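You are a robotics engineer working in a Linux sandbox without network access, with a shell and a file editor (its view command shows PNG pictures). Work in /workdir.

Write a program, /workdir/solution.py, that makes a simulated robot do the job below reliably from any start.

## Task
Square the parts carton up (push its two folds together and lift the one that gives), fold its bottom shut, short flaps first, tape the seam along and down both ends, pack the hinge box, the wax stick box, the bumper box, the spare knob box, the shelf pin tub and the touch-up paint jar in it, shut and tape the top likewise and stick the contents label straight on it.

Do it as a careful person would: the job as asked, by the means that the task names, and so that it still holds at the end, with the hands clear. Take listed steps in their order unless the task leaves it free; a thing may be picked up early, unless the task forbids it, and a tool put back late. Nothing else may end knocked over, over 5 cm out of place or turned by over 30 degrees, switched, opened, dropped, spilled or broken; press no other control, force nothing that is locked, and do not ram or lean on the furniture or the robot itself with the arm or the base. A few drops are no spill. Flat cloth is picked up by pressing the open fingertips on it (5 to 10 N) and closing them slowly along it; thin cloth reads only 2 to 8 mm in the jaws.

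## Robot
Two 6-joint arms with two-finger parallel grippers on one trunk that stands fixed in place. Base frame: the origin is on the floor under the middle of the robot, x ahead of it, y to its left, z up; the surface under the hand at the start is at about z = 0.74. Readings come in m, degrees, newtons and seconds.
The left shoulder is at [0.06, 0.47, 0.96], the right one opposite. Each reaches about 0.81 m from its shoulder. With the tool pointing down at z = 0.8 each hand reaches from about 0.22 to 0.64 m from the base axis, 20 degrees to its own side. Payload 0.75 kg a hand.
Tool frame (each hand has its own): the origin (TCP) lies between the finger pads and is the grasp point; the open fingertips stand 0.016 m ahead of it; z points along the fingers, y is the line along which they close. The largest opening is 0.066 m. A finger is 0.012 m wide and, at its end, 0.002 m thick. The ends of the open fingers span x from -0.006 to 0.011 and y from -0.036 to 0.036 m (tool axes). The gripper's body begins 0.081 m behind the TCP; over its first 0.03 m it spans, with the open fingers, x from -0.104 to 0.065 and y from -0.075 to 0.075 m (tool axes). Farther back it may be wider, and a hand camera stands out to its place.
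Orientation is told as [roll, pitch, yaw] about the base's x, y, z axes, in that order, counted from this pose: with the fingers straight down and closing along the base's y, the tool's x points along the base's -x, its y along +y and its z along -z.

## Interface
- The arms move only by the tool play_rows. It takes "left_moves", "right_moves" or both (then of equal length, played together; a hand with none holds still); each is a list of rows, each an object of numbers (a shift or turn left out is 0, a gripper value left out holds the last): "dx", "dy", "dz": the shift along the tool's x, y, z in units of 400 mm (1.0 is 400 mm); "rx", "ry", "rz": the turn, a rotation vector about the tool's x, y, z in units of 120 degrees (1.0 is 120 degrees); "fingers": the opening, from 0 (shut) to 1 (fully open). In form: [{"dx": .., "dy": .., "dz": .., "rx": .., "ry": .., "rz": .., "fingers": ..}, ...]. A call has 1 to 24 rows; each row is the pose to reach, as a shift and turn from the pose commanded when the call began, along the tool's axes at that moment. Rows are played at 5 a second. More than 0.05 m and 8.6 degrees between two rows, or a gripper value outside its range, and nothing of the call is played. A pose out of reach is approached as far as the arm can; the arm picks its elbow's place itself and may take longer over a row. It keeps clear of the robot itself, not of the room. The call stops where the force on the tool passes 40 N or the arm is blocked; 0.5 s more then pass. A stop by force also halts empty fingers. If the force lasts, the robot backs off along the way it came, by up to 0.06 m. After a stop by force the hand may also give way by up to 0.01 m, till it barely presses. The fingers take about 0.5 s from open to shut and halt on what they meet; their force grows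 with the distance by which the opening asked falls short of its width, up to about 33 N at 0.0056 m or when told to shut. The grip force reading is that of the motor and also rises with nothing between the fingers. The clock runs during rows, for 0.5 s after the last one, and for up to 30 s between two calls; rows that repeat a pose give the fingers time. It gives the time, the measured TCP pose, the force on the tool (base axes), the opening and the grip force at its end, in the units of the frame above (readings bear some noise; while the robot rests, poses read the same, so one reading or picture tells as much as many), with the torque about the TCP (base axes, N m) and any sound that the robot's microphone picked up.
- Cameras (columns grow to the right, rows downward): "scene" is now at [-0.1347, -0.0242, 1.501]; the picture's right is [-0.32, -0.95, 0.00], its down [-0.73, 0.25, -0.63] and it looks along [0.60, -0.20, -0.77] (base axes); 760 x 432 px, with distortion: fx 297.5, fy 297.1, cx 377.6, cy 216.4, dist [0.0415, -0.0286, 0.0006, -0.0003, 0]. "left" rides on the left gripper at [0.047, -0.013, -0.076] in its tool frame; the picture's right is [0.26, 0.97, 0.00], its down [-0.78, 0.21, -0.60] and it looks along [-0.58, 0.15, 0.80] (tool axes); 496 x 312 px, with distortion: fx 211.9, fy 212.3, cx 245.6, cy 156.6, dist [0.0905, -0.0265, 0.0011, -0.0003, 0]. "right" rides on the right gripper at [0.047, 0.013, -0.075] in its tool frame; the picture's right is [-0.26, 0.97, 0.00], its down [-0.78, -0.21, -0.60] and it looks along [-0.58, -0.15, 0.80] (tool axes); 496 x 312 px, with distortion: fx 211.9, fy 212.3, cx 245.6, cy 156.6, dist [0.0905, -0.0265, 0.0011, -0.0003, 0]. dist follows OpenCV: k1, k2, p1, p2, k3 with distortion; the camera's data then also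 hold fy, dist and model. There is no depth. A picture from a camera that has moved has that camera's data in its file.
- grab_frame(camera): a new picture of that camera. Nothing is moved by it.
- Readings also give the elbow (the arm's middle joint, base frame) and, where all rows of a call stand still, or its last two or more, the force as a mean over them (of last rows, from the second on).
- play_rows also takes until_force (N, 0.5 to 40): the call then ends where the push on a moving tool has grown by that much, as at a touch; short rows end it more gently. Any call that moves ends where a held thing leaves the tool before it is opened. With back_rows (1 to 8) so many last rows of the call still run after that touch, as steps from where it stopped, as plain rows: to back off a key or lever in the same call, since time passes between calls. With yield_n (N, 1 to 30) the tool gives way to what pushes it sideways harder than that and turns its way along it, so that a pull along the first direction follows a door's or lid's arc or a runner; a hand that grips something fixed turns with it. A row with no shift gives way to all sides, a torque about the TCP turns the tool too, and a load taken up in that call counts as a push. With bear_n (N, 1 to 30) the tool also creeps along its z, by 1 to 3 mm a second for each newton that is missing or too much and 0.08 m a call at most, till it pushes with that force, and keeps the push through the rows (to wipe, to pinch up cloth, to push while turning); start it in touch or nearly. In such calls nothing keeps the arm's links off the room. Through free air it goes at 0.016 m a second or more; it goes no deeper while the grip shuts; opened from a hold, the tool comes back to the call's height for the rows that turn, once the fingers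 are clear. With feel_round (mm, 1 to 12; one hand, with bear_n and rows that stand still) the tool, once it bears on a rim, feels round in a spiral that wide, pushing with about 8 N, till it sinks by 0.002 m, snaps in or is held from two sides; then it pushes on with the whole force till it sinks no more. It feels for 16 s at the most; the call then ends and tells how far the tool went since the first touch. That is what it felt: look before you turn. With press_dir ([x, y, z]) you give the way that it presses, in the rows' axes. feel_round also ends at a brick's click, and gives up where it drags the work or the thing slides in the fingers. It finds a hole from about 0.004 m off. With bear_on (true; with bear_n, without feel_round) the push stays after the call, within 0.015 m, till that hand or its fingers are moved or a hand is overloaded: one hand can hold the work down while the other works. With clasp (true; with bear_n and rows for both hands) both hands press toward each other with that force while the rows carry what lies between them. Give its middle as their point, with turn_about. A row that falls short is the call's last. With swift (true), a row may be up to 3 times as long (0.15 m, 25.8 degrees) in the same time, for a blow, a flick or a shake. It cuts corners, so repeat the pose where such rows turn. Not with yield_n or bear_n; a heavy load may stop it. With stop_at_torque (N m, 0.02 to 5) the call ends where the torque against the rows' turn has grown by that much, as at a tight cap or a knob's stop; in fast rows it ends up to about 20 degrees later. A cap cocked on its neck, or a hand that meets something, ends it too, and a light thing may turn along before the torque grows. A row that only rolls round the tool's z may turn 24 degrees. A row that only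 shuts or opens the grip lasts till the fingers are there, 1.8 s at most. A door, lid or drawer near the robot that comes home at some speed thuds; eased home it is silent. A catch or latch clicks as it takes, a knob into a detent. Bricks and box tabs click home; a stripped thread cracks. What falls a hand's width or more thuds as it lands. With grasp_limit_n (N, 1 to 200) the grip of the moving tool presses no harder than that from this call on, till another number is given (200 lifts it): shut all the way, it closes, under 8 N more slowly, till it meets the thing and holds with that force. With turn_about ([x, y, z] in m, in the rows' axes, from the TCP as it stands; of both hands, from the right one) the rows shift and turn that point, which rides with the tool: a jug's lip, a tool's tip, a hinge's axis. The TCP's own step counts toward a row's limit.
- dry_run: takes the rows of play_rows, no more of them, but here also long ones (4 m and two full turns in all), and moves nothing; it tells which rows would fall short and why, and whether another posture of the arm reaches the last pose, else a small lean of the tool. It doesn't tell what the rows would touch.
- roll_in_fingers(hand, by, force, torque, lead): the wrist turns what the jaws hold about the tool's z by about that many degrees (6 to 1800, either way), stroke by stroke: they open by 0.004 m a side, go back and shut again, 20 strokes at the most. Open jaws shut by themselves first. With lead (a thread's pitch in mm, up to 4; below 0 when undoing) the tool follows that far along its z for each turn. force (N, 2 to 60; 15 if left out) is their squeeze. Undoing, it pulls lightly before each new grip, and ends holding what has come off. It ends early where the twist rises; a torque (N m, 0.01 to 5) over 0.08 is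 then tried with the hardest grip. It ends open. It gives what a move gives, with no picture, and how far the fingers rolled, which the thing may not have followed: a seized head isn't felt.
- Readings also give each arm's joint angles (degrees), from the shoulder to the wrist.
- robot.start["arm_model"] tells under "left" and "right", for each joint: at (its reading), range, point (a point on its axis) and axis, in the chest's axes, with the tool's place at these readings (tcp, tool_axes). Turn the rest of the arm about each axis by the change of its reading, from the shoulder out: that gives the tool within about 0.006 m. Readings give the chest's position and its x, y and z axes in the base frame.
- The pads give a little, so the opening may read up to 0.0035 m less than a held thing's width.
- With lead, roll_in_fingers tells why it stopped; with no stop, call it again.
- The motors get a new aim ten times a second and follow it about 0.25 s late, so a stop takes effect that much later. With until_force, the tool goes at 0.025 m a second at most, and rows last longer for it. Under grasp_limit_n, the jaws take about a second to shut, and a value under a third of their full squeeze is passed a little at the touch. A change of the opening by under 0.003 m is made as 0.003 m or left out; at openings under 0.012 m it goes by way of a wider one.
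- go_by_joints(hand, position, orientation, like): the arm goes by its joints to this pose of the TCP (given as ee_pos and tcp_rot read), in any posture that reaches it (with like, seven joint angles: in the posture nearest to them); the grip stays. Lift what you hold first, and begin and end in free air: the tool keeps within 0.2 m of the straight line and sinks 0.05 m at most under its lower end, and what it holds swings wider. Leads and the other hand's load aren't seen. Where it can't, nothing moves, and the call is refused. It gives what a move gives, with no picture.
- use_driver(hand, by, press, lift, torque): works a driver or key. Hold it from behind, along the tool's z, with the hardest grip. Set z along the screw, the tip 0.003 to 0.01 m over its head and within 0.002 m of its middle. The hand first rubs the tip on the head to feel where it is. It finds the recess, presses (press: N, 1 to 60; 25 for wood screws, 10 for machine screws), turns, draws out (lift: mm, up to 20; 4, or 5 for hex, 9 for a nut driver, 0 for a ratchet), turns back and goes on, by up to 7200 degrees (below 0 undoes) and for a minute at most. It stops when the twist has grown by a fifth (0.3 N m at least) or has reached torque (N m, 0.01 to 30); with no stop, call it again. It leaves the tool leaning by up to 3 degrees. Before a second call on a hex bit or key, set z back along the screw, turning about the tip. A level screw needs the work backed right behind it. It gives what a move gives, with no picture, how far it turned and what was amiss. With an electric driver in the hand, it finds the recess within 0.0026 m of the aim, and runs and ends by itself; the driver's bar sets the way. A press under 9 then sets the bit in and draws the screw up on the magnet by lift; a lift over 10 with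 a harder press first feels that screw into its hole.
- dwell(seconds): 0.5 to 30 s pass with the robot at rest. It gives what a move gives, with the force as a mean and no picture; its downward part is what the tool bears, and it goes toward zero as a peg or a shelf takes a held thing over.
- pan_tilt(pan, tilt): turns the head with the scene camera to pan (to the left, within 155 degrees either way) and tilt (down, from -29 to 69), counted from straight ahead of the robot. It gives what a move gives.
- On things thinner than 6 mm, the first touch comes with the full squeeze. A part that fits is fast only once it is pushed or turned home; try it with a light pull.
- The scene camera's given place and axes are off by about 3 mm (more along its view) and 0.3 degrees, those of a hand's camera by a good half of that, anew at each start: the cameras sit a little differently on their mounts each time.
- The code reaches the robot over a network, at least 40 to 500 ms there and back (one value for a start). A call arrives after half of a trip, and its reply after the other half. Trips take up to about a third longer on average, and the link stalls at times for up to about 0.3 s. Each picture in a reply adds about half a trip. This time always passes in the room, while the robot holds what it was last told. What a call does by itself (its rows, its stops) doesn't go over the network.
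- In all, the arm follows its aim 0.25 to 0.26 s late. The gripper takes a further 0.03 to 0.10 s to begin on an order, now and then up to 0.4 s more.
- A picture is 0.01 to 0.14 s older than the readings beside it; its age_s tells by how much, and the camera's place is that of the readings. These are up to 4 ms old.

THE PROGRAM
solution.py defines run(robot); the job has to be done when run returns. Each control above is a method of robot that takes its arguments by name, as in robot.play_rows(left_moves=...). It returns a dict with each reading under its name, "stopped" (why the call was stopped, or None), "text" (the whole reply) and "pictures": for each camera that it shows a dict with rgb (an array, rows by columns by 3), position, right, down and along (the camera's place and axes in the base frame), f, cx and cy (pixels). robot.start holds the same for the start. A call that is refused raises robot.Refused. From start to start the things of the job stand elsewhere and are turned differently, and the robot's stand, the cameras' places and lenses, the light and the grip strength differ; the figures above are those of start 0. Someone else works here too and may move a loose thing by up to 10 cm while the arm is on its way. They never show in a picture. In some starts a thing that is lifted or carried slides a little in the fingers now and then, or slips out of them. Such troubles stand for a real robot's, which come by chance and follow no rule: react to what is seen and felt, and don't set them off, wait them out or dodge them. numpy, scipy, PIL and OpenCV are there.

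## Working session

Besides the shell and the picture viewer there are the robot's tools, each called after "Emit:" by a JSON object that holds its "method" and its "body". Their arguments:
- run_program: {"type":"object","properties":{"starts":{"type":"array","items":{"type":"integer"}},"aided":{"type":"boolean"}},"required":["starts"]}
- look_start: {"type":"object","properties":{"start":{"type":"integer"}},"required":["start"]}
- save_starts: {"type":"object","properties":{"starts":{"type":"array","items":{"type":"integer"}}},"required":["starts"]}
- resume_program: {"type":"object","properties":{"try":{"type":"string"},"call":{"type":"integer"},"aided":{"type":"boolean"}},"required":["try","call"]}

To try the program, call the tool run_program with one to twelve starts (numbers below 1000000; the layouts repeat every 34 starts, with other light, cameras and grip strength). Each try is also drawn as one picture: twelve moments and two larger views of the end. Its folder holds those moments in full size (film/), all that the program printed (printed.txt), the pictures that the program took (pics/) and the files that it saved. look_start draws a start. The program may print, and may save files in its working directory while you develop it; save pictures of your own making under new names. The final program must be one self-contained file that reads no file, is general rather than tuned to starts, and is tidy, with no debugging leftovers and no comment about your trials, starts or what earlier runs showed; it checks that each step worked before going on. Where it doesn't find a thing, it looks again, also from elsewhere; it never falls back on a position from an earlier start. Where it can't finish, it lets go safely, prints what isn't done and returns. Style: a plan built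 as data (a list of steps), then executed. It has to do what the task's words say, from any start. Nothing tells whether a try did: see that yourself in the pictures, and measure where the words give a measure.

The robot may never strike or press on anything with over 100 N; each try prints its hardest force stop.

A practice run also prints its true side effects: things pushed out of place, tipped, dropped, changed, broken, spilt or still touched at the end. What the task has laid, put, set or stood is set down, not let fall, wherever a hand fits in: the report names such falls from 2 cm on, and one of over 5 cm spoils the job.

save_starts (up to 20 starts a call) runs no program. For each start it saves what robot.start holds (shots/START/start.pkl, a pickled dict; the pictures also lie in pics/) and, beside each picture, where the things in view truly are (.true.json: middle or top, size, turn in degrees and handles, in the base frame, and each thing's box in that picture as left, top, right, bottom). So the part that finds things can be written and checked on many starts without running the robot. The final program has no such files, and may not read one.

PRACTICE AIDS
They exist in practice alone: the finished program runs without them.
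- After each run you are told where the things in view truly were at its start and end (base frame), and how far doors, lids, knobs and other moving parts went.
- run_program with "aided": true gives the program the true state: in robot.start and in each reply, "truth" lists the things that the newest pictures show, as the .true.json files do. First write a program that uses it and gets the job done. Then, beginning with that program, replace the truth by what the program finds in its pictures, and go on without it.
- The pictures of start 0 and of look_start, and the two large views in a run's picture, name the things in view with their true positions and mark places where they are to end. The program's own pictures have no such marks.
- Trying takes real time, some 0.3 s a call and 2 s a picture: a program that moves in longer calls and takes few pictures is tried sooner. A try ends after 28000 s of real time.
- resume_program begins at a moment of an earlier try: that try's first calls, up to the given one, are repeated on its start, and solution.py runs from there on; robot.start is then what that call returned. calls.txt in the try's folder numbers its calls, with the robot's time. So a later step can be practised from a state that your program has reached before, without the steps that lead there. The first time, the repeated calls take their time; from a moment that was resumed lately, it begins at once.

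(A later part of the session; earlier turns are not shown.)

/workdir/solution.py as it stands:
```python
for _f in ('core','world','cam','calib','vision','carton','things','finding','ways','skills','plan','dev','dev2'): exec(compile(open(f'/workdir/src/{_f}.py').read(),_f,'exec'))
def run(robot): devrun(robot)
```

```bash
cd /workdir && python3 build.py && python3 lint.py; sed -n 1,460p final.py
```

```text
look 4 shape to the pictures. PLAN, at the end, lists the steps; each one looks before it acts and checks what it has done.
look 1994         """Pick an item up; choose(item) gives the item as it is to be gripped, and the grip.
2805 lines 136000 bytes
no attribute sum return errors(x), {camera: sum(g.sum() > 12 for g, shot in zip(good, shots) if s
lint done
"""Square a carton up, shut and tape its bottom, pack six items in it, shut and tape its top, and label it.

The arms and cameras are first calibrated on the taped rectangle of the bench. Each thing is then found by fitting its
shape to the pictures. PLAN, at the end, lists the steps; each one looks before it acts and checks what it has done.
Lengths are in metres, angles in degrees (those of joints in radians), forces in newtons.
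"""
from collections import namedtuple
from functools import lru_cache
from itertools import chain as one_by_one, product

import cv2
import numpy as np
from scipy import ndimage
from scipy.optimize import least_squares
from scipy.sparse.csgraph import dijkstra
from scipy.spatial.distance import cdist
from scipy.spatial.transform import Rotation

# ---------------------------------------------------------------- geometry

X, Y, Z = np.eye(3)
TABLE = 0.74
DOWN = np.diag([-1.0, 1.0, -1.0])
HANDS = ("left", "right")
OTHER = {"left": "right", "right": "left"}
FULL_OPENING = 0.066


class Trouble(Exception):
    """A step could not be done."""


class OutOfReach(Trouble):
    """The arm cannot take that pose."""


class Slipped(Trouble):
    """What the hand held has left it."""


class Missing(Trouble):
    """A thing is not where it was."""


def vec(*a):
    return np.array(a, float)


def unit(v):
    return np.asarray(v, float) / np.linalg.norm(v)


def rot(axis, degrees):
    return Rotation.from_rotvec(unit(axis) * np.radians(degrees)).as_matrix()


def turn_of(R):
    """Rotation vector of R, in degrees."""
    return Rotation.from_matrix(R).as_rotvec(degrees=True)


def turned(vector):
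    return Rotation.from_rotvec(vector, degrees=True).as_matrix()


def heading(degrees):
    return vec(np.cos(np.radians(degrees)), np.sin(np.radians(degrees)), 0)


def azimuth(v):
    return float(np.degrees(np.arctan2(v[1], v[0])))


def wrap(degrees, period=360.0):
    return (degrees + period / 2) % period - period / 2


def frame(z, y):
    """Tool axes with the fingers along z, closing along y."""
    z = unit(z)
    y = unit(y - np.dot(y, z) * z)
    return np.column_stack([np.cross(y, z), y, z])


def aim(az, down, roll=0.0):
    """Tool axes pointing toward azimuth az and down; at roll 0 the hand camera is underneath."""
    return rot(Z, az) @ rot(Y, 90 + down) @ rot(Z, roll)


def between(a, b, k):
    return a[0] + (b[0] - a[0]) * k, a[1] @ turned(turn_of(a[1].T @ b[1]) * k)


def raised(pose, by):
    return pose[0] + by * Z, pose[1]


def placed(grip, origin, axes):
    """The tool pose for a grip on a thing whose frame has this origin and these axes."""
    return origin + axes @ grip[0], axes @ grip[1]


def steps_needed(a, b, step, turn):
    far = max(np.linalg.norm(b[0] - a[0]) / step, np.linalg.norm(turn_of(a[1].T @ b[1])) / turn)
    return max(1, int(np.ceil(far - 1e-6)))


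# ---------------------------------------------------------------- arm kinematics

NOMINAL = {"left": (vec(0.06, 0.47, 0.96), np.eye(3)), "right": (vec(0.06, -0.47, 0.96), np.eye(3))}
MOUNT = dict(NOMINAL)  # where the shoulders truly are; set by the calibration
ELBOW = vec(0.0595, 0.0, 0.3)
UPPER_ARM, ELBOW_LEAN = np.linalg.norm(ELBOW), np.arctan2(ELBOW[0], ELBOW[2])
FOREARM, WRIST_TO_TCP = 0.3, 0.1997
JOINT_RANGE = np.radians([[-175, 175], [-104, 70], [2, 178], [-175, 175], [-105, 126], [-175, 175]])
JOINT_SIGN = {"left": vec(-1, 1, 1, -1, 1, -1), "right": np.ones(6)}
JOINT_FRICTION = np.radians([0.17, 1.0, 0.5, 0.15, 0.23, 0.2])
JOINT_STIFFNESS = vec(170, 230, 200, 60, 110, 25)


def about_z(a):
    c, s = np.cos(a), np.sin(a)
    return np.array([[c, -s, 0], [s, c, 0], [0, 0, 1]])


def about_y(a):
    c, s = np.cos(a), np.sin(a)
    return np.array([[c, 0, s], [0, 1, 0], [-s, 0, c]])


def chain(hand, q, mounts=MOUNT):
    """Point and axis of each joint, and the tool pose."""
    shoulder, base = mounts[hand]
    R0 = base @ about_z(q[0])
    R1 = R0 @ about_y(q[1])
    R2 = R1 @ about_y(q[2])
    R3 = R2 @ about_z(q[3])
    R = R3 @ about_y(q[4]) @ about_z(q[5])
    elbow = shoulder + R1 @ ELBOW
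    wrist = elbow + FOREARM * R2[:, 2]
    points = np.array([shoulder, shoulder, elbow, wrist, wrist, wrist])
    axes = np.array([base[:, 2], R0[:, 1], R0[:, 1], R2[:, 2], R3[:, 1], R[:, 2]])
    return points, axes, (wrist + WRIST_TO_TCP * R[:, 2], R)


def fk(hand, q, mounts=MOUNT):
    return chain(hand, q, mounts)[2]


def ik(hand, p, R, near=None):
    """Joint angles for a tool pose, in the wrist posture nearest to `near`."""
    shoulder, base = MOUNT[hand]
    w = (p - WRIST_TO_TCP * R[:, 2] - shoulder) @ base
    cosine = (w @ w - UPPER_ARM ** 2 - FOREARM ** 2) / (2 * UPPER_ARM * FOREARM)
    if abs(cosine) > 1:
        raise OutOfReach(f"the {hand} arm does not reach {np.round(p, 3)}")
    bend = np.arccos(cosine)
    q0 = np.arctan2(w[1], w[0])
    q1 = (np.arctan2(np.hypot(w[0], w[1]), w[2]) - ELBOW_LEAN
          - np.arctan2(FOREARM * np.sin(bend), UPPER_ARM + FOREARM * cosine))
    q2 = bend + ELBOW_LEAN
    W = (base @ about_z(q0) @ about_y(q1 + q2)).T @ R
    q3, q4, q5 = np.arctan2(W[1, 2], W[0, 2]), np.arccos(np.clip(W[2, 2], -1, 1)), np.arctan2(W[2, 1], -W[2, 0])
    q = vec(q0, q1, q2, q3, q4, q5)
    if near is None:
        return q
    return min((q, other_wrist(q)), key=lambda s: np.abs(s - near).sum())


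def other_wrist(q):
    """The second wrist posture that gives the same tool pose."""
    return vec(*q[:3], q[3] - np.copysign(np.pi, q[3]), -q[4], q[5] - np.copysign(np.pi, q[5]))


def densify(poses):
    out = [poses[0]]
    for a, b in zip(poses, poses[1:]):
        n = steps_needed(a, b, 0.03, 6.5)
        out += [between(a, b, (i + 1) / n) for i in range(n)]
    return out


def joints_along(hand, poses, q):
    path = []
    for p, R in poses:
        before, q = q, ik(hand, p, R, near=q)
        if np.abs(q - before).max() > 0.9 or np.any(q < JOINT_RANGE[:, 0]) or np.any(q > JOINT_RANGE[:, 1]):
            raise OutOfReach(f"the {hand} arm's joints cannot follow to {np.round(p, 3)}")
        path.append(q)
    return path


def postures_for(hand, poses):
    """The joint paths that follow all the poses, as (margin, path), best first."""
    poses, found = densify([pose[:2] for pose in poses]), []
    first = ik(hand, *poses[0])
    for q in (first, other_wrist(first)):
        try:
            path = joints_along(hand, poses, q)
            found.append((min(map(joint_margin, path)), path))
        except OutOfReach:
            pass
    if not found:
        raise OutOfReach(f"the {hand} arm cannot follow the way from {np.round(poses[0][0], 3)}")
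    return sorted(found, key=lambda f: -f[0])


def joint_margin(q):
    """Degrees left to the nearest joint limit, full stretch or straight wrist. The last degrees of the elbow add little reach."""
    bend = q[2] - ELBOW_LEAN
    left = min((q - JOINT_RANGE[:, 0]).min(), (JOINT_RANGE[:, 1] - q).min(), bend - 0.12, 0.045 + 0.88 * bend ** 2, abs(q[4]) - 0.1)
    return float(np.degrees(left))


def joint_torques(hand, q, force, at):
    points, axes, _ = chain(hand, q)
    return np.cross(axes, at - points) @ force


def sag(hand, q, load):
    """How far the soft joints give under the arm's own weight and a load (newtons, place in the tool frame)."""
    points, _, (p, R) = chain(hand, q)
    own = (joint_torques(hand, q, -5.5 * Z, points[2]) * [0, 1, 0, 0, 0, 0]
           + joint_torques(hand, q, -6.9 * Z, (points[2] + points[3]) / 2) * [0, 1, 1, 0, 0, 0]
           + joint_torques(hand, q, -8.8 * Z, points[3] + 0.08 * R[:, 2]))
    give = np.radians(own * [0, 0.2, 0.17, 0, 0, 0] + [0, -0.72, -0.58, 0, 0, 0])
    return give + joint_torques(hand, q, -load[0] * Z, p + R @ load[1]) / JOINT_STIFFNESS


# ---------------------------------------------------------------- motion

NO_LOAD = (0.0, np.zeros(3))


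def halted(reply):
    return bool(reply["stopped"]) or "now the measured one" in reply["text"]


class Arm:
    """One arm's state. Poses are true ones: the readings corrected by the calibrated joint offsets."""

    def __init__(self, hand, reply):
        self.hand = hand
        self.offset = np.zeros(6)
        self.load = NO_LOAD
        self.point = np.zeros(3)
        self.read(reply)
        self.resync()

    def read(self, reply):
        hand = self.hand
        angles = np.radians(np.delete(reply[hand + "_joint angles"], 2))
        self.angles = angles * JOINT_SIGN[hand]
        self.reading = (np.array(reply[hand + "_ee_pos"], float),
                        Rotation.from_euler("xyz", reply[hand + "_tcp_rot"], degrees=True).as_matrix() @ DOWN)
        self.opening = reply[hand + "_opening"]
        self.force = np.array(reply[hand + "_contact_force"], float)

    def resync(self):
        """Take the measured pose as the commanded one, as the robot does after a stop."""
        self.sent = self.reading
        self.goal = self.q
        self.trim = np.zeros(6)
        self.push = np.zeros(3)

    @property
    def pose(self):
        (p0, R0), (p1, R1) = fk(self.hand, self.angles, NOMINAL), fk(self.hand, self.angles + self.offset)
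        return self.reading[0] + p1 - p0, R1 @ R0.T @ self.reading[1]

    @property
    def q(self):
        rough = self.angles + self.offset
        try:
            fine = ik(self.hand, *self.pose, near=rough)
        except OutOfReach:
            return rough
        return fine if np.abs(fine - rough).max() < 0.006 else rough

    @property
    def target(self):
        return fk(self.hand, self.goal)

    def command(self, q, lead, push):
        """The pose to send so that the soft joints come to q while the tool pushes; lead overcomes their friction."""
        c = q - self.offset - sag(self.hand, q, self.load) + self.trim + lead * JOINT_FRICTION
        p, R = fk(self.hand, q)
        c += joint_torques(self.hand, q, push, p + R @ self.point) / JOINT_STIFFNESS
        c[2] = max(c[2], ELBOW_LEAN + 0.08)
        return fk(self.hand, np.clip(c, JOINT_RANGE[:, 0] + 0.01, JOINT_RANGE[:, 1] - 0.01), NOMINAL)

    def commands(self, path, start, pushes):
        lead, out = np.zeros(6), []
        for before, q, push in zip([start] + path, path, pushes):
            lead = np.clip(lead + (q - before) / np.radians(0.12), -1, 1)
            out.append(self.command(q, lead, push))
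        return out + [out[-1], self.command(path[-1], np.zeros(6), pushes[-1])]


class Rig:
    """Moves both arms and takes pictures."""

    def __init__(self, robot):
        self.robot = robot
        self.arm = {hand: Arm(hand, robot.start) for hand in HANDS}
        self.reply, self.heard = robot.start, ""
        self.held = {hand: None for hand in HANDS}
        self.camera_fix = {name: np.zeros(6) for name in ("scene",) + HANDS}

    def call(self, name, **arguments):
        reply = getattr(self.robot, name)(**arguments)
        if "left_ee_pos" in reply:
            self.reply = reply
            self.heard += "".join(line for line in reply["text"].splitlines() if line.startswith("heard"))
            for arm in self.arm.values():
                arm.read(reply)
        return reply

    def pose(self, hand):
        return self.arm[hand].pose

    def target(self, hand):
        return self.arm[hand].target

    def send(self, poses, fingers):
        """Play commanded poses (hand: list); False if the robot stopped or fell short."""
        rows = {hand: [] for hand in poses}
        for k in range(len(next(iter(poses.values())))):
            last = {hand: rows[hand][-1] if k else self.arm[hand].sent for hand in poses}
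            n = max(steps_needed(last[hand], poses[hand][k], 0.048, 8.3) for hand in poses)
            for hand in poses:
                rows[hand] += [between(last[hand], poses[hand][k], (i + 1) / n) for i in range(n)]
        for first in range(0, len(next(iter(rows.values()))), 24):
            moves = {}
            for hand in rows:
                p0, R0 = self.arm[hand].sent
                moves[hand + "_moves"] = [
                    dict(zip(("dx", "dy", "dz", "rx", "ry", "rz"),
                             np.r_[R0.T @ (p - p0) / 0.4, turn_of(R0.T @ R) / 120].tolist()),
                         **({} if fingers.get(hand) is None else {"fingers": float(fingers[hand])}))
                    for p, R in rows[hand][first:first + 24]]
            reply = self.call("play_rows", **moves)
            for hand in rows:
                if halted(reply):
                    self.arm[hand].resync()
                else:
                    self.arm[hand].sent = rows[hand][first:first + 24][-1]
            if halted(reply):
                self.check_grips()
                return False
            short = [hand for hand in rows if hand + " hand out of reach" in reply["text"]]
            for hand in short:
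                self.arm[hand].resync()
                self.by_joints(hand, self.arm[hand].goal)
            if short:
                return False
        return True

    def follow(self, paths, fingers=None, start=None, pushes=None):
        """Follow joint paths (hand: list of joint vectors) of equal length."""
        poses = {}
        for hand, path in paths.items():
            arm = self.arm[hand]
            push = pushes[hand] if pushes else [np.zeros(3)] * len(path)
            poses[hand] = arm.commands(path, (start or {}).get(hand, arm.goal), push)
            arm.goal, arm.push = path[-1], push[-1]
        return self.send(poses, fingers or {})

    def trace(self, ways, step=0.03, turn=6.5, fingers=None):
        """Move straight through waypoints, both hands in step. A waypoint is a pose, with or without a force to exert."""
        dense, pushes = {hand: [] for hand in ways}, {hand: [] for hand in ways}
        last = {hand: (*self.target(hand), self.arm[hand].push) for hand in ways}
        for k in range(len(next(iter(ways.values())))):
            new = {hand: (*ways[hand][k], np.zeros(3))[:3] for hand in ways}
            n = max(max(steps_needed(last[hand], new[hand], step, turn), int(np.linalg.norm(new[hand][2] - last[hand][2]) / 3))
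                    for hand in ways)
            for hand in ways:
                dense[hand] += [between(last[hand], new[hand], (i + 1) / n) for i in range(n)]
                pushes[hand] += list(np.linspace(last[hand][2], new[hand][2], n + 1)[1:])
            last = new
        paths = {hand: joints_along(hand, dense[hand], self.arm[hand].goal) for hand in ways}
        return self.follow(paths, fingers, pushes=pushes)

    def go(self, hand, p, R=None, fingers=None, step=0.03):
        return self.trace({hand: [(p, self.target(hand)[1] if R is None else R)]}, step, fingers={hand: fingers})

    def swing_path(self, hand, q, least=1):
        q0 = self.arm[hand].goal
        n = max(least, int(np.degrees(np.abs(q - q0).max()) / 9) + 1)
        while True:
            path = [q0 + (q - q0) * k / n for k in range(n + 1)]
            poses = [fk(hand, s) for s in path]
            if all(steps_needed(a, b, 0.036, 7.0) == 1 for a, b in zip(poses, poses[1:])):
                return path[1:]
            n += 1 + n // 8

    def swing(self, poses, fingers=None):
        """Move by the joints to poses (hand: pose)."""
        goals = {hand: ik(hand, *pose) for hand, pose in poses.items()}
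        n = max(len(self.swing_path(hand, q)) for hand, q in goals.items())
        paths = {hand: self.swing_path(hand, q, n) for hand, q in goals.items()}
        n = max(map(len, paths.values()))
        return self.follow({hand: path + path[-1:] * (n - len(path)) for hand, path in paths.items()}, fingers)

    def by_joints(self, hand, q):
        """Go straight by the joints, also through a straight wrist; None if the robot refuses."""
        arm = self.arm[hand]
        p, R = arm.command(q, np.zeros(6), np.zeros(3))
        like = np.insert(np.degrees(q - arm.offset) * JOINT_SIGN[hand], 2, 0.0)
        try:
            reply = self.call("go_by_joints", hand=hand, position=p.tolist(), like=like.tolist(),
                              orientation=Rotation.from_matrix(R @ DOWN.T).as_euler("xyz", degrees=True).tolist())
        except self.robot.Refused:
            return None
        arm.sent, arm.goal = (p, R), q
        if halted(reply):
            arm.resync()
            self.check_grips()
        return not halted(reply)

    def check_grips(self):
        for hand in HANDS:
            if self.held[hand] is not None and f"({hand} hand): the held thing left" in self.reply["text"]:
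                self.let_go(hand)
                raise Slipped(f"something slipped out of the {hand} hand")

    def let_go(self, hand):
        self.held[hand], self.arm[hand].load, self.arm[hand].point = None, NO_LOAD, np.zeros(3)

    def settle(self, hand, within=0.002, tries=3):
        """In free air: work off what is left between the target and the measured pose."""
        arm = self.arm[hand]
        for attempt in range(tries):
            (p, R), (p1, R1) = arm.pose, arm.target
            if np.linalg.norm(p1 - p) < within and np.linalg.norm(turn_of(R1 @ R.T)) < 0.7:
                break
            q = arm.q
            arm.trim = np.clip(arm.trim + (0.8 if attempt else 0.6) * (arm.goal - q), -0.05, 0.05)
            if not self.follow({hand: [arm.goal]}, start={hand: q}):
                break

    def grip(self, hand, opening, rows=4):
        """Set the fingers (0 shut, 1 open) and return their opening in metres. A stop halts them, so they are then told again."""
        for _ in range(3):
            if self.send({hand: [self.arm[hand].sent] * rows}, {hand: min(opening, 1.0)}):
                break
            self.go(hand, *raised(self.target(hand), 0.003))
        return self.arm[hand].opening

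    def picture(self, camera):
        view = View(self.call("grab_frame", camera=camera)["pictures"][camera])
        if camera in HANDS:
            view.carry(self.arm[camera].reading, self.pose(camera))
        view.p, view.R = view.adjusted(self.camera_fix[camera])
        return view


# ---------------------------------------------------------------- cameras

class View:
```

```bash
cd /workdir && sed -n 1,100p src/plan.py && cat src/ways.py
```

```text
# ---------------------------------------------------------------- the plan

class Job(Labeller):
    def empty_hands(self):
        """Stop pressing, and put down what the hands hold."""
        for hand in HANDS:
            if self.arm[hand].push.any():
                self.lift_off(hand)
        if "gun" not in self.things and self.held[R] is not None:
            self.return_gun()
        for hand, (item, grip) in self.carried.items():
            if item.name not in self.things and item.name not in self.packed and self.held[hand] is not None:
                self.set_down(hand, item, grip)

    def look_round(self):
        """Find the loose items again."""
        loose = [name for name in self.items if name not in self.packed]
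        for name in loose:
            self.note_item(self.items[name])
        if loose:
            self.note_items(self.scene(10), loose)
        if self.gun_home and self.held[R] is None:
            self.see_fallen_gun()
        if self.items and self.held[L] is None:
            self.look_for_lost()

    def look_for_carton(self, before):
        """Find the carton again, as it is thought to be or as it was before."""
        if before is not None:
            view = self.scene()
            carton, share = best_fit(seek_carton(guess, view) for guess in (before, self.carton))
            check(self, "carton", carton, share)  # DEV
            self.note_carton(carton if share > 0.8 else before)

    def attempt(self, action, *arguments):
        """Whatever goes wrong in an action, the job must get the chance to let go safely."""
        try:
            action(self, *arguments)
        except Exception as trouble:
            print("Trouble:", trouble if isinstance(trouble, Trouble) else repr(trouble))
            self.cramped |= isinstance(trouble, OutOfReach)
            if not isinstance(trouble, Trouble): import traceback; print('CRASH', traceback.format_exc()); builtins.print('CRASH', repr(trouble))  # DEV
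            return False
        return True

    def carry_out(self, step):
        """Do a step; after any trouble, clear the hands, look again and start it anew."""
        before, self.cramped = self.carton, False
        for _ in range(step.tries):
            if all(self.attempt(*action) for action in step.actions):
                return True
            for action in ((Job.empty_hands,), (Job.rest,), (Job.look_round,), (Job.look_for_carton, before)):
                self.attempt(*action)
        return False


Step = namedtuple("Step", "what actions tries vital", defaults=(4, True))


def closing(end, stance):
    place = Job.bring_to_closing_place, stance
    return [Step(f"fold the {end} shut, short flaps first", [place, (Job.fold, "short"), (Job.fold, "long")]),
            Step(f"tape the {end}", [place, (Job.tape,), (Job.check_tape,)], 5),
            Step("put the tape gun back", [(Job.restore_gun,)], 2, vital=False)]


PLAN = [
    Step("calibrate the arms and cameras", [(Job.calibrate,)], 2),
    Step("find the things", [(Job.survey,)]),
    *(Step("set the items aside", [(Job.clear_one,)], 5) for _ in ITEMS),
    Step("square the carton up", [(Job.slide_flat,), (Job.square,), (Job.check_square,)], 5),
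    Step("stand the carton bottom up", [(Job.bring_to_closing_place, ON_FLAPS)]),
    *closing("bottom", ON_FLAPS),
    Step("turn the carton over", [(Job.bring_to_packing_place,)]),
    *(Step(f"pack the {name}", [(Job.bring_to_packing_place,), (Job.pack, name)], 5) for name in BERTHS),
    *closing("top", UPRIGHT),
    Step("lay the label on", [(Job.take_label,), (Job.lay_label,)]),
    Step("press the label on, straight", [(Job.press_label,)], 2),
]


def run(robot):
    MOUNT.update(NOMINAL)
    job = Job(robot)
    left = []
    for step in PLAN:
        if any(missed.vital for missed in left) or not job.carry_out(step):
            left.append(step)
    job.attempt(Job.rest)
    print("Not done: " + "; ".join(dict.fromkeys(step.what for step in left)) if left else "The carton is packed, taped and labelled.")


# ---------------------------------------------------------------- the hands' ways, given the things' places

L, R = HANDS


def joined(*ways):
    """Ways for both hands, one after the other."""
    return {hand: sum((way[hand] for way in ways), []) for hand in HANDS}


def press_way(flat, goal, force=10):
    """The right hand's open fingertips press on the flat carton and drag it; it follows a turn only while it slides."""
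    turn = goal.yaw - flat.yaw
    strokes, way = 1 + 2 * min(4, round(abs(turn) / 4)), []
    for k in range(strokes + 1):
        share, aside = k / strokes, -0.04 * Y * (k % 2 == 1 and k < strokes)
        at = Flat(flat.middle + (goal.middle - flat.middle) * share + aside, flat.yaw + (turn + np.clip(turn, -2.3, 2.3)) * share)
        way.append((*tip(at.at(-0.015, 0, 0.011), aim(at.yaw + 180, 84)), -force * Z))
    return [raised(way[0], 0.07), raised(way[0], 0.012)] + way + [raised(way[-1], 0.004), raised(way[-1], 0.07)]


def squaring_ways(flat):
    """The left hand's way as a stop at the left fold; the right one's in parts: push, lift, bend over, let back."""
    def stop(along, up, press=0.0):
        return (*tip(flat.at(-0.205, 0.01) + along * u + up * Z, aim(flat.yaw + 15, 48, -90)), -press * Z)

    def poke(angle, push, up=0.0, press=0.0):
        """One fingertip is at the right fold and stays hooked behind it; as that rises, the other one comes down on the upper wall."""
        axes = aim(flat.yaw + 180, np.interp(angle, [40, 75], [45, 80]), np.interp(angle, [40, 85], [28, 45]))
        edge = flat.at(0.035, 0.01, 0.004) + WIDTH * (np.cos(np.radians(angle)) * u + np.sin(np.radians(angle)) * Z)
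        push += np.interp(angle, [95, 135], [0, -0.006])
        up += np.interp(angle, [60, 85], [0, -0.005])
        other = axes[:, 1] * np.sign(axes[:, 1] @ (Z - u))
        return (*tip(edge - push * u + up * Z + 0.004 * axes[:, 0] + 0.034 * other, axes), -press * Z)

    u, first = flat.along, flat.angle
    left = [stop(-0.015, 0.04), stop(-0.014, -0.001, 4), stop(0.004, -0.001, 4), stop(-0.04, 0.02), stop(-0.15, 0.2)]
    rising = [(8, 0.012), (14, 0.012), (20, 0.008)] + [(angle, 0.004) for angle in range(30, 71, 10)] + [(78, 0.002, 0, 3)]
    right = [[poke(first, -0.015, 0.04), poke(first, -0.014, -0.003), poke(first, 0.012 if first < 10 else 0.002, -0.003)],
             [poke(*point) for point in rising if point[0] > first + 3] + [poke(85, 0.001, 0, 10), poke(91, 0.001, 0, 12)],
             [poke(angle, 0, 0, np.interp(angle, [100, 130], [10, 6])) for angle in (97, 105, 115, 125, 135)],
             [poke(angle, 0, up) for angle, up in ((128, 0), (118, 0.002), (108, 0.006), (100, 0.02), (100, 0.055))]]
    return left, right


def lying_tube(flat, angle=85):
    return Carton(flat.at(WIDTH / 2 * (np.cos(np.radians(angle)) - 1)), flat.yaw, LYING, shear=90 - angle)


def flattened(tube):
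    return Flat(tube.centre + WIDTH / 2 * (1 - np.sin(np.radians(tube.shear))) * tube.along, tube.yaw, 90 - tube.shear)


Carry = namedtuple("Carry", "roll turn up top force")
CARRIES = {(LYING, ON_FLAPS): Carry(90, -90, 0, 0.94, 12), (ON_FLAPS, ON_FLAPS): Carry(0, 0, 0, 0.91, 12),
           (ON_FLAPS, UPRIGHT): Carry(-35, 180, -0.025, 0.94, 12), (UPRIGHT, UPRIGHT): Carry(180, 0, 0.025, 0.85, 15)}


def carry_stages(K, goal):
    """Where the clasped point goes, as (point, azimuth, roll): from the carton's place, through the air, to the goal."""
    carry = CARRIES[K.stance, goal.stance]
    start = K.centre + carry.up * K.up
    end = goal.centre + carry.up * np.cos(np.radians(carry.turn)) * Z
    over = [(vec(*(start + (end - start) * k)[:2], carry.top), K.yaw + (goal.yaw - K.yaw) * k, carry.roll + carry.turn * k)
            for k in np.linspace(0, 1, 13)]
    return [(start, *over[0][1:])] + over + [(end, *over[-1][1:])]


def carried_surface(K, stages):
    """Points of the carton all along its way."""
    start, _, first = stages[0]
    own = K.surface() - start
    return np.vstack([p + own @ (rot(Z, az - K.yaw) @ rot(K.along, roll - first)).T for p, az, roll in stages])


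def beside(stage):
    return clasp(stage[0] + 0.02 * Z, *stage[1:], 0.035)


def carry_ways(stages):
    return joined(beside(stages[0]), *(clasp(*stage) for stage in stages), beside(stages[-1]))


def clasp(point, az, roll, gap=0.0, force=0.0, skew=0.0):
    """Both hands on the carton's end walls: the left one is a pivot, the right one's two fingertips turn it."""
    u = heading(az)
    up, lean = rot(u, roll) @ Z, np.radians(6 * np.cos(np.radians(roll)))
    z = rot(Z, skew) @ (-np.cos(lean) * u - np.sin(lean) * up)
    left, right = aim(az, 7), frame(z, np.cross(z, up))
    reach = (LENGTH / 2 + BOARD + 0.001 + gap) * u
    return {L: [(*tip(point - reach + 0.006 * left[:, 0], left), force * u)],
            R: [(*tip(point + reach - 0.002 * right[:, 0], right), -force * u)]}


def flap_ways(K, kind, first, last, effort=1.0):
    """Both hands' shut fingertips push a pair of flaps from one angle to another, against each other."""
    az, ways = K.yaw, {}
    if kind == "short":
        hands = {L: (-1, aim(az - K.shear, 60)), R: (1, aim(az - K.shear + 180, 60))}
        radii, moments, shift = [0.068, 0.05], [0, 0.3, 0.35, 0.3], 0.0
    else:
        hands = {L: (1, aim(az - 28, 42, 90)), R: (-1, aim(az + 91, 55, 180))}
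        radii, moments, shift = [0.066, 0.066], [0, 0.4, 0.45, 0.3], -0.055
    for hand, (side, axes) in hands.items():
        hinge, inward = K.hinge(kind, side)
        ways[hand] = []
        for angle in np.linspace(first, last, int(abs(last - first) / 12) + 2):
            radius, moment = np.interp(angle, [60, 110], radii), np.interp(angle, [-3, 15, 45, 90], moments)
            point = on_flap(hinge + shift * K.along, inward, angle, radius, 0.006)
            ways[hand].append((*tip(point, axes), on_flap(0, inward, angle, 0, -effort * moment / radius)))
    return ways


def hold_way(K):
    """The left hand's open fingertips press one long flap each."""
    axes = aim(K.yaw, 50)
    return [(*tip(K.at(-0.07, 0, up), axes), -force * Z) for up, force in ((0.085, 0), (0.05, 0), (0.03, 3), (0.004, 14))]


def side_hold_way(K):
    """The left hand holds the carton down beside the seam."""
    axes = aim(K.yaw - 45, 27, -90)
    return [(*tip(K.at(-0.068, across, up), axes), -force * Z) for across, up, force in ((0.08, 0.04, 0), (0.06, 0.015, 0), (0.06, 0.004, 12))]


def gun_pose(K, grip, along, up, lean, twist=0.0, push=(0, 0)):
    """The tool pose that puts the roller over the seam; the gun leans forward by lean and pushes along and down."""
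    c, s = np.cos(np.radians(lean)), np.sin(np.radians(lean))
    x, y = s * K.along - c * Z, c * K.along + s * Z
    axes = rot(K.along, -twist) @ np.column_stack([x, y, np.cross(x, y)])
    return (*placed(grip, K.at(along, 0, up) - axes @ ROLLER, axes), push[0] * K.along - push[1] * Z)


def tape_ways(K, grip, force=6):
    """The roller's way in parts: to the far wall, up it, over the edge, onto the seam, along it, down the near wall and away."""
    tail, start, end, twist = (0.043, -60, 66, 14) if K.stance == UPRIGHT else (0.06, -66, 70, 0)
    parts = ([(0.17, -tail + 0.04, start), (0.16, -tail + 0.01, start), (0.14, -tail, start)],
             [(0.133, -tail, start, 0, (-force, 0)), (0.133, -0.008, start, 0, (-force, 0))],
             [(0.145, 0.02, -40), (0.108, 0.025, 0)],
             [(0.108, 0.012, 0, 0, (0, 6)), (0.03, 0.012, 5, 0, (0, 6))],
             [(-0.108, 0.012, 10, 0, (0, 6)), (-0.115, 0.025, 25), (-0.15, 0.015, 56, twist / 3), (-0.148, -0.014, end, twist / 2)],
             [(-0.134, -0.007, end, twist / 2, (force, 0)), (-0.134, -tail - 0.003, end, twist, (force + 2, 0)),
              (-0.147, -tail, end - 10, twist), (-0.153, -0.03, 42, twist / 2), (-0.157, -0.005, 30), (-0.16, 0.03, 20), (-0.16, 0.07, 10)])
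    return [[gun_pose(K, grip, *point) for point in part] for part in parts]


def gun_way(gun, grip, tilt):
    """Down to the handle; the tool is tilted sideways a little, which keeps the wrist off its limit."""
    p, axes = gun.handle + gun.axes @ grip[0], gun.axes @ rot(X, -tilt) @ grip[1]
    return [(p - back * axes[:, 2], axes) for back in (0.09, 0.04, 0)]


def raising_way(gun, grip, tilt):
    """Held out level, the gun would sink between the fingers: it is rolled up on its rim, and only then lifted."""
    rim = gun.handle + gun.axes @ RIM
    way = [(*placed(grip, rim - axes @ RIM, axes), -2.5 * Z) for axes in (gun.axes @ rot(X, -angle) for angle in np.linspace(tilt, 75, 14))]
    return way + [raised(way[-1], 0.06)]


def righting_way(gun, goal, axes):
    """The hand takes the handle from above, carries the gun low to the goal's place and yaw, and rolls it as far as the goal."""
    grip = GUN_GRIP[0] * X + 0.003 * gun.axes[2], gun.axes.T @ axes
    guns = [Gun(gun.handle + (goal.handle - gun.handle) * k, gun.yaw + (goal.yaw - gun.yaw) * k, gun.roll, gun.spin) for k in np.linspace(0, 1, 13)]
    start = gun.roll if gun.roll * goal.roll >= 0 else -gun.roll
    guns += [Gun(goal.handle, goal.yaw, roll, gun.spin) for roll in np.linspace(start, goal.roll, 8)[1:]]
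    first, *_, last = poses = [placed(grip, each.handle, each.axes) for each in guns]
    return ([(first[0] - back * axes[:, 2], axes) for back in (0.09, 0.04, 0)], [raised(pose, 0.008) for pose in poses] + [last],
            [(last[0] - back * last[1][:, 2], last[1]) for back in (0.045, 0.08)], guns)


def berth_pose(K, item, grip, along, up, inset=0.0):
    """The item leans toward the carton's middle, so that the gripper fits between the flaps, and stands on its inner edge."""
    berth = BERTHS[item.name]
    half = np.copysign(item.size[1] / 2, berth.across)
    axes = rot(K.along, 460 * berth.across) @ rot(Z, K.yaw)
    edge = vec(*K.at(along, berth.across * (1 - inset) - half)[:2], TABLE + berth.level + up)
    return placed(grip, edge + half * axes[:, 1], axes)


def packing_way(K, item, grip, inset=0.25):
    """Over the carton, in between the flaps (nearer to the middle by inset), down, along to the berth, down onto it.

    Over the carton a steep hand leans back a little, as the arm reaches less far up there."""
    berth = BERTHS[item.name]
    entry = berth_pose(K, item, grip, berth.first, max(0.025, 0.055 - berth.level), inset)
    lean = rot(heading(K.yaw + 90), -10 * (grip[1][2, 2] < -0.96))
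    return [(vec(*entry[0][:2], 0.985), lean @ entry[1]), entry] + [
        berth_pose(K, item, grip, along, up) for along, up in ((berth.first, 0.02), (berth.last, 0.019), (berth.last, -0.001))]


SIDE = {L: 1, R: -1}


def pinch_axes(hand, yaw, turn, down=14):
    """The right hand's ways with the label are the mirror images of the left one's."""
    return aim(yaw + SIDE[hand] * turn, down, -90 * SIDE[hand])


def pinching_way(feeder, hand, turn):
    """The hand takes the label by its free corner and peels it off."""
    own = feeder.axes * [1, SIDE[hand], 1]
    p, axes = tip(feeder.middle + own @ PINCH - 0.001 * Z, pinch_axes(hand, feeder.yaw, turn))
    return [(p - back * axes[:, 2], axes) for back in (0.075, 0.04, 0)] + [
        (p + own @ by, axes) for by in (vec(-0.01, 0, 0.02), vec(-0.03, 0, 0.06), vec(-0.04, 0.02, 0.13))]


def laying_way(K, hand, turn):
    """The label's far end hangs down and touches first; then the rest is laid on, and the fingers draw back."""
    axes = pinch_axes(hand, azimuth(SIDE[hand] * K.along), turn, np.interp(turn, [-50, -30], [8, 12]))
    way = [tip(K.at(SIDE[hand] * (PINCH[0] + 0.016 * min(1, up / 0.05) ** 2), PINCH[1] + LABEL_ACROSS, up + 0.002), axes)
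           for up in (0.1, 0.07, 0.05, 0.04, 0.03, 0.02, 0.008)]
    return way + [(way[-1][0] - back * axes[:, 2] + up * Z, axes) for back, up in ((0.035, 0), (0.085, 0.04))]


def dab_way(K, hand, toward):
    """The hand's open fingertips press the label on, so far from its middle toward the hand."""
    axes = aim(azimuth(SIDE[hand] * K.along), 55)
    return [(*tip(K.at(-SIDE[hand] * toward, LABEL_ACROSS, up), axes), -force * Z)
            for up, force in ((0.045, 0), (0.022, 0), (0.007, 0), (0.002, 10))]
```

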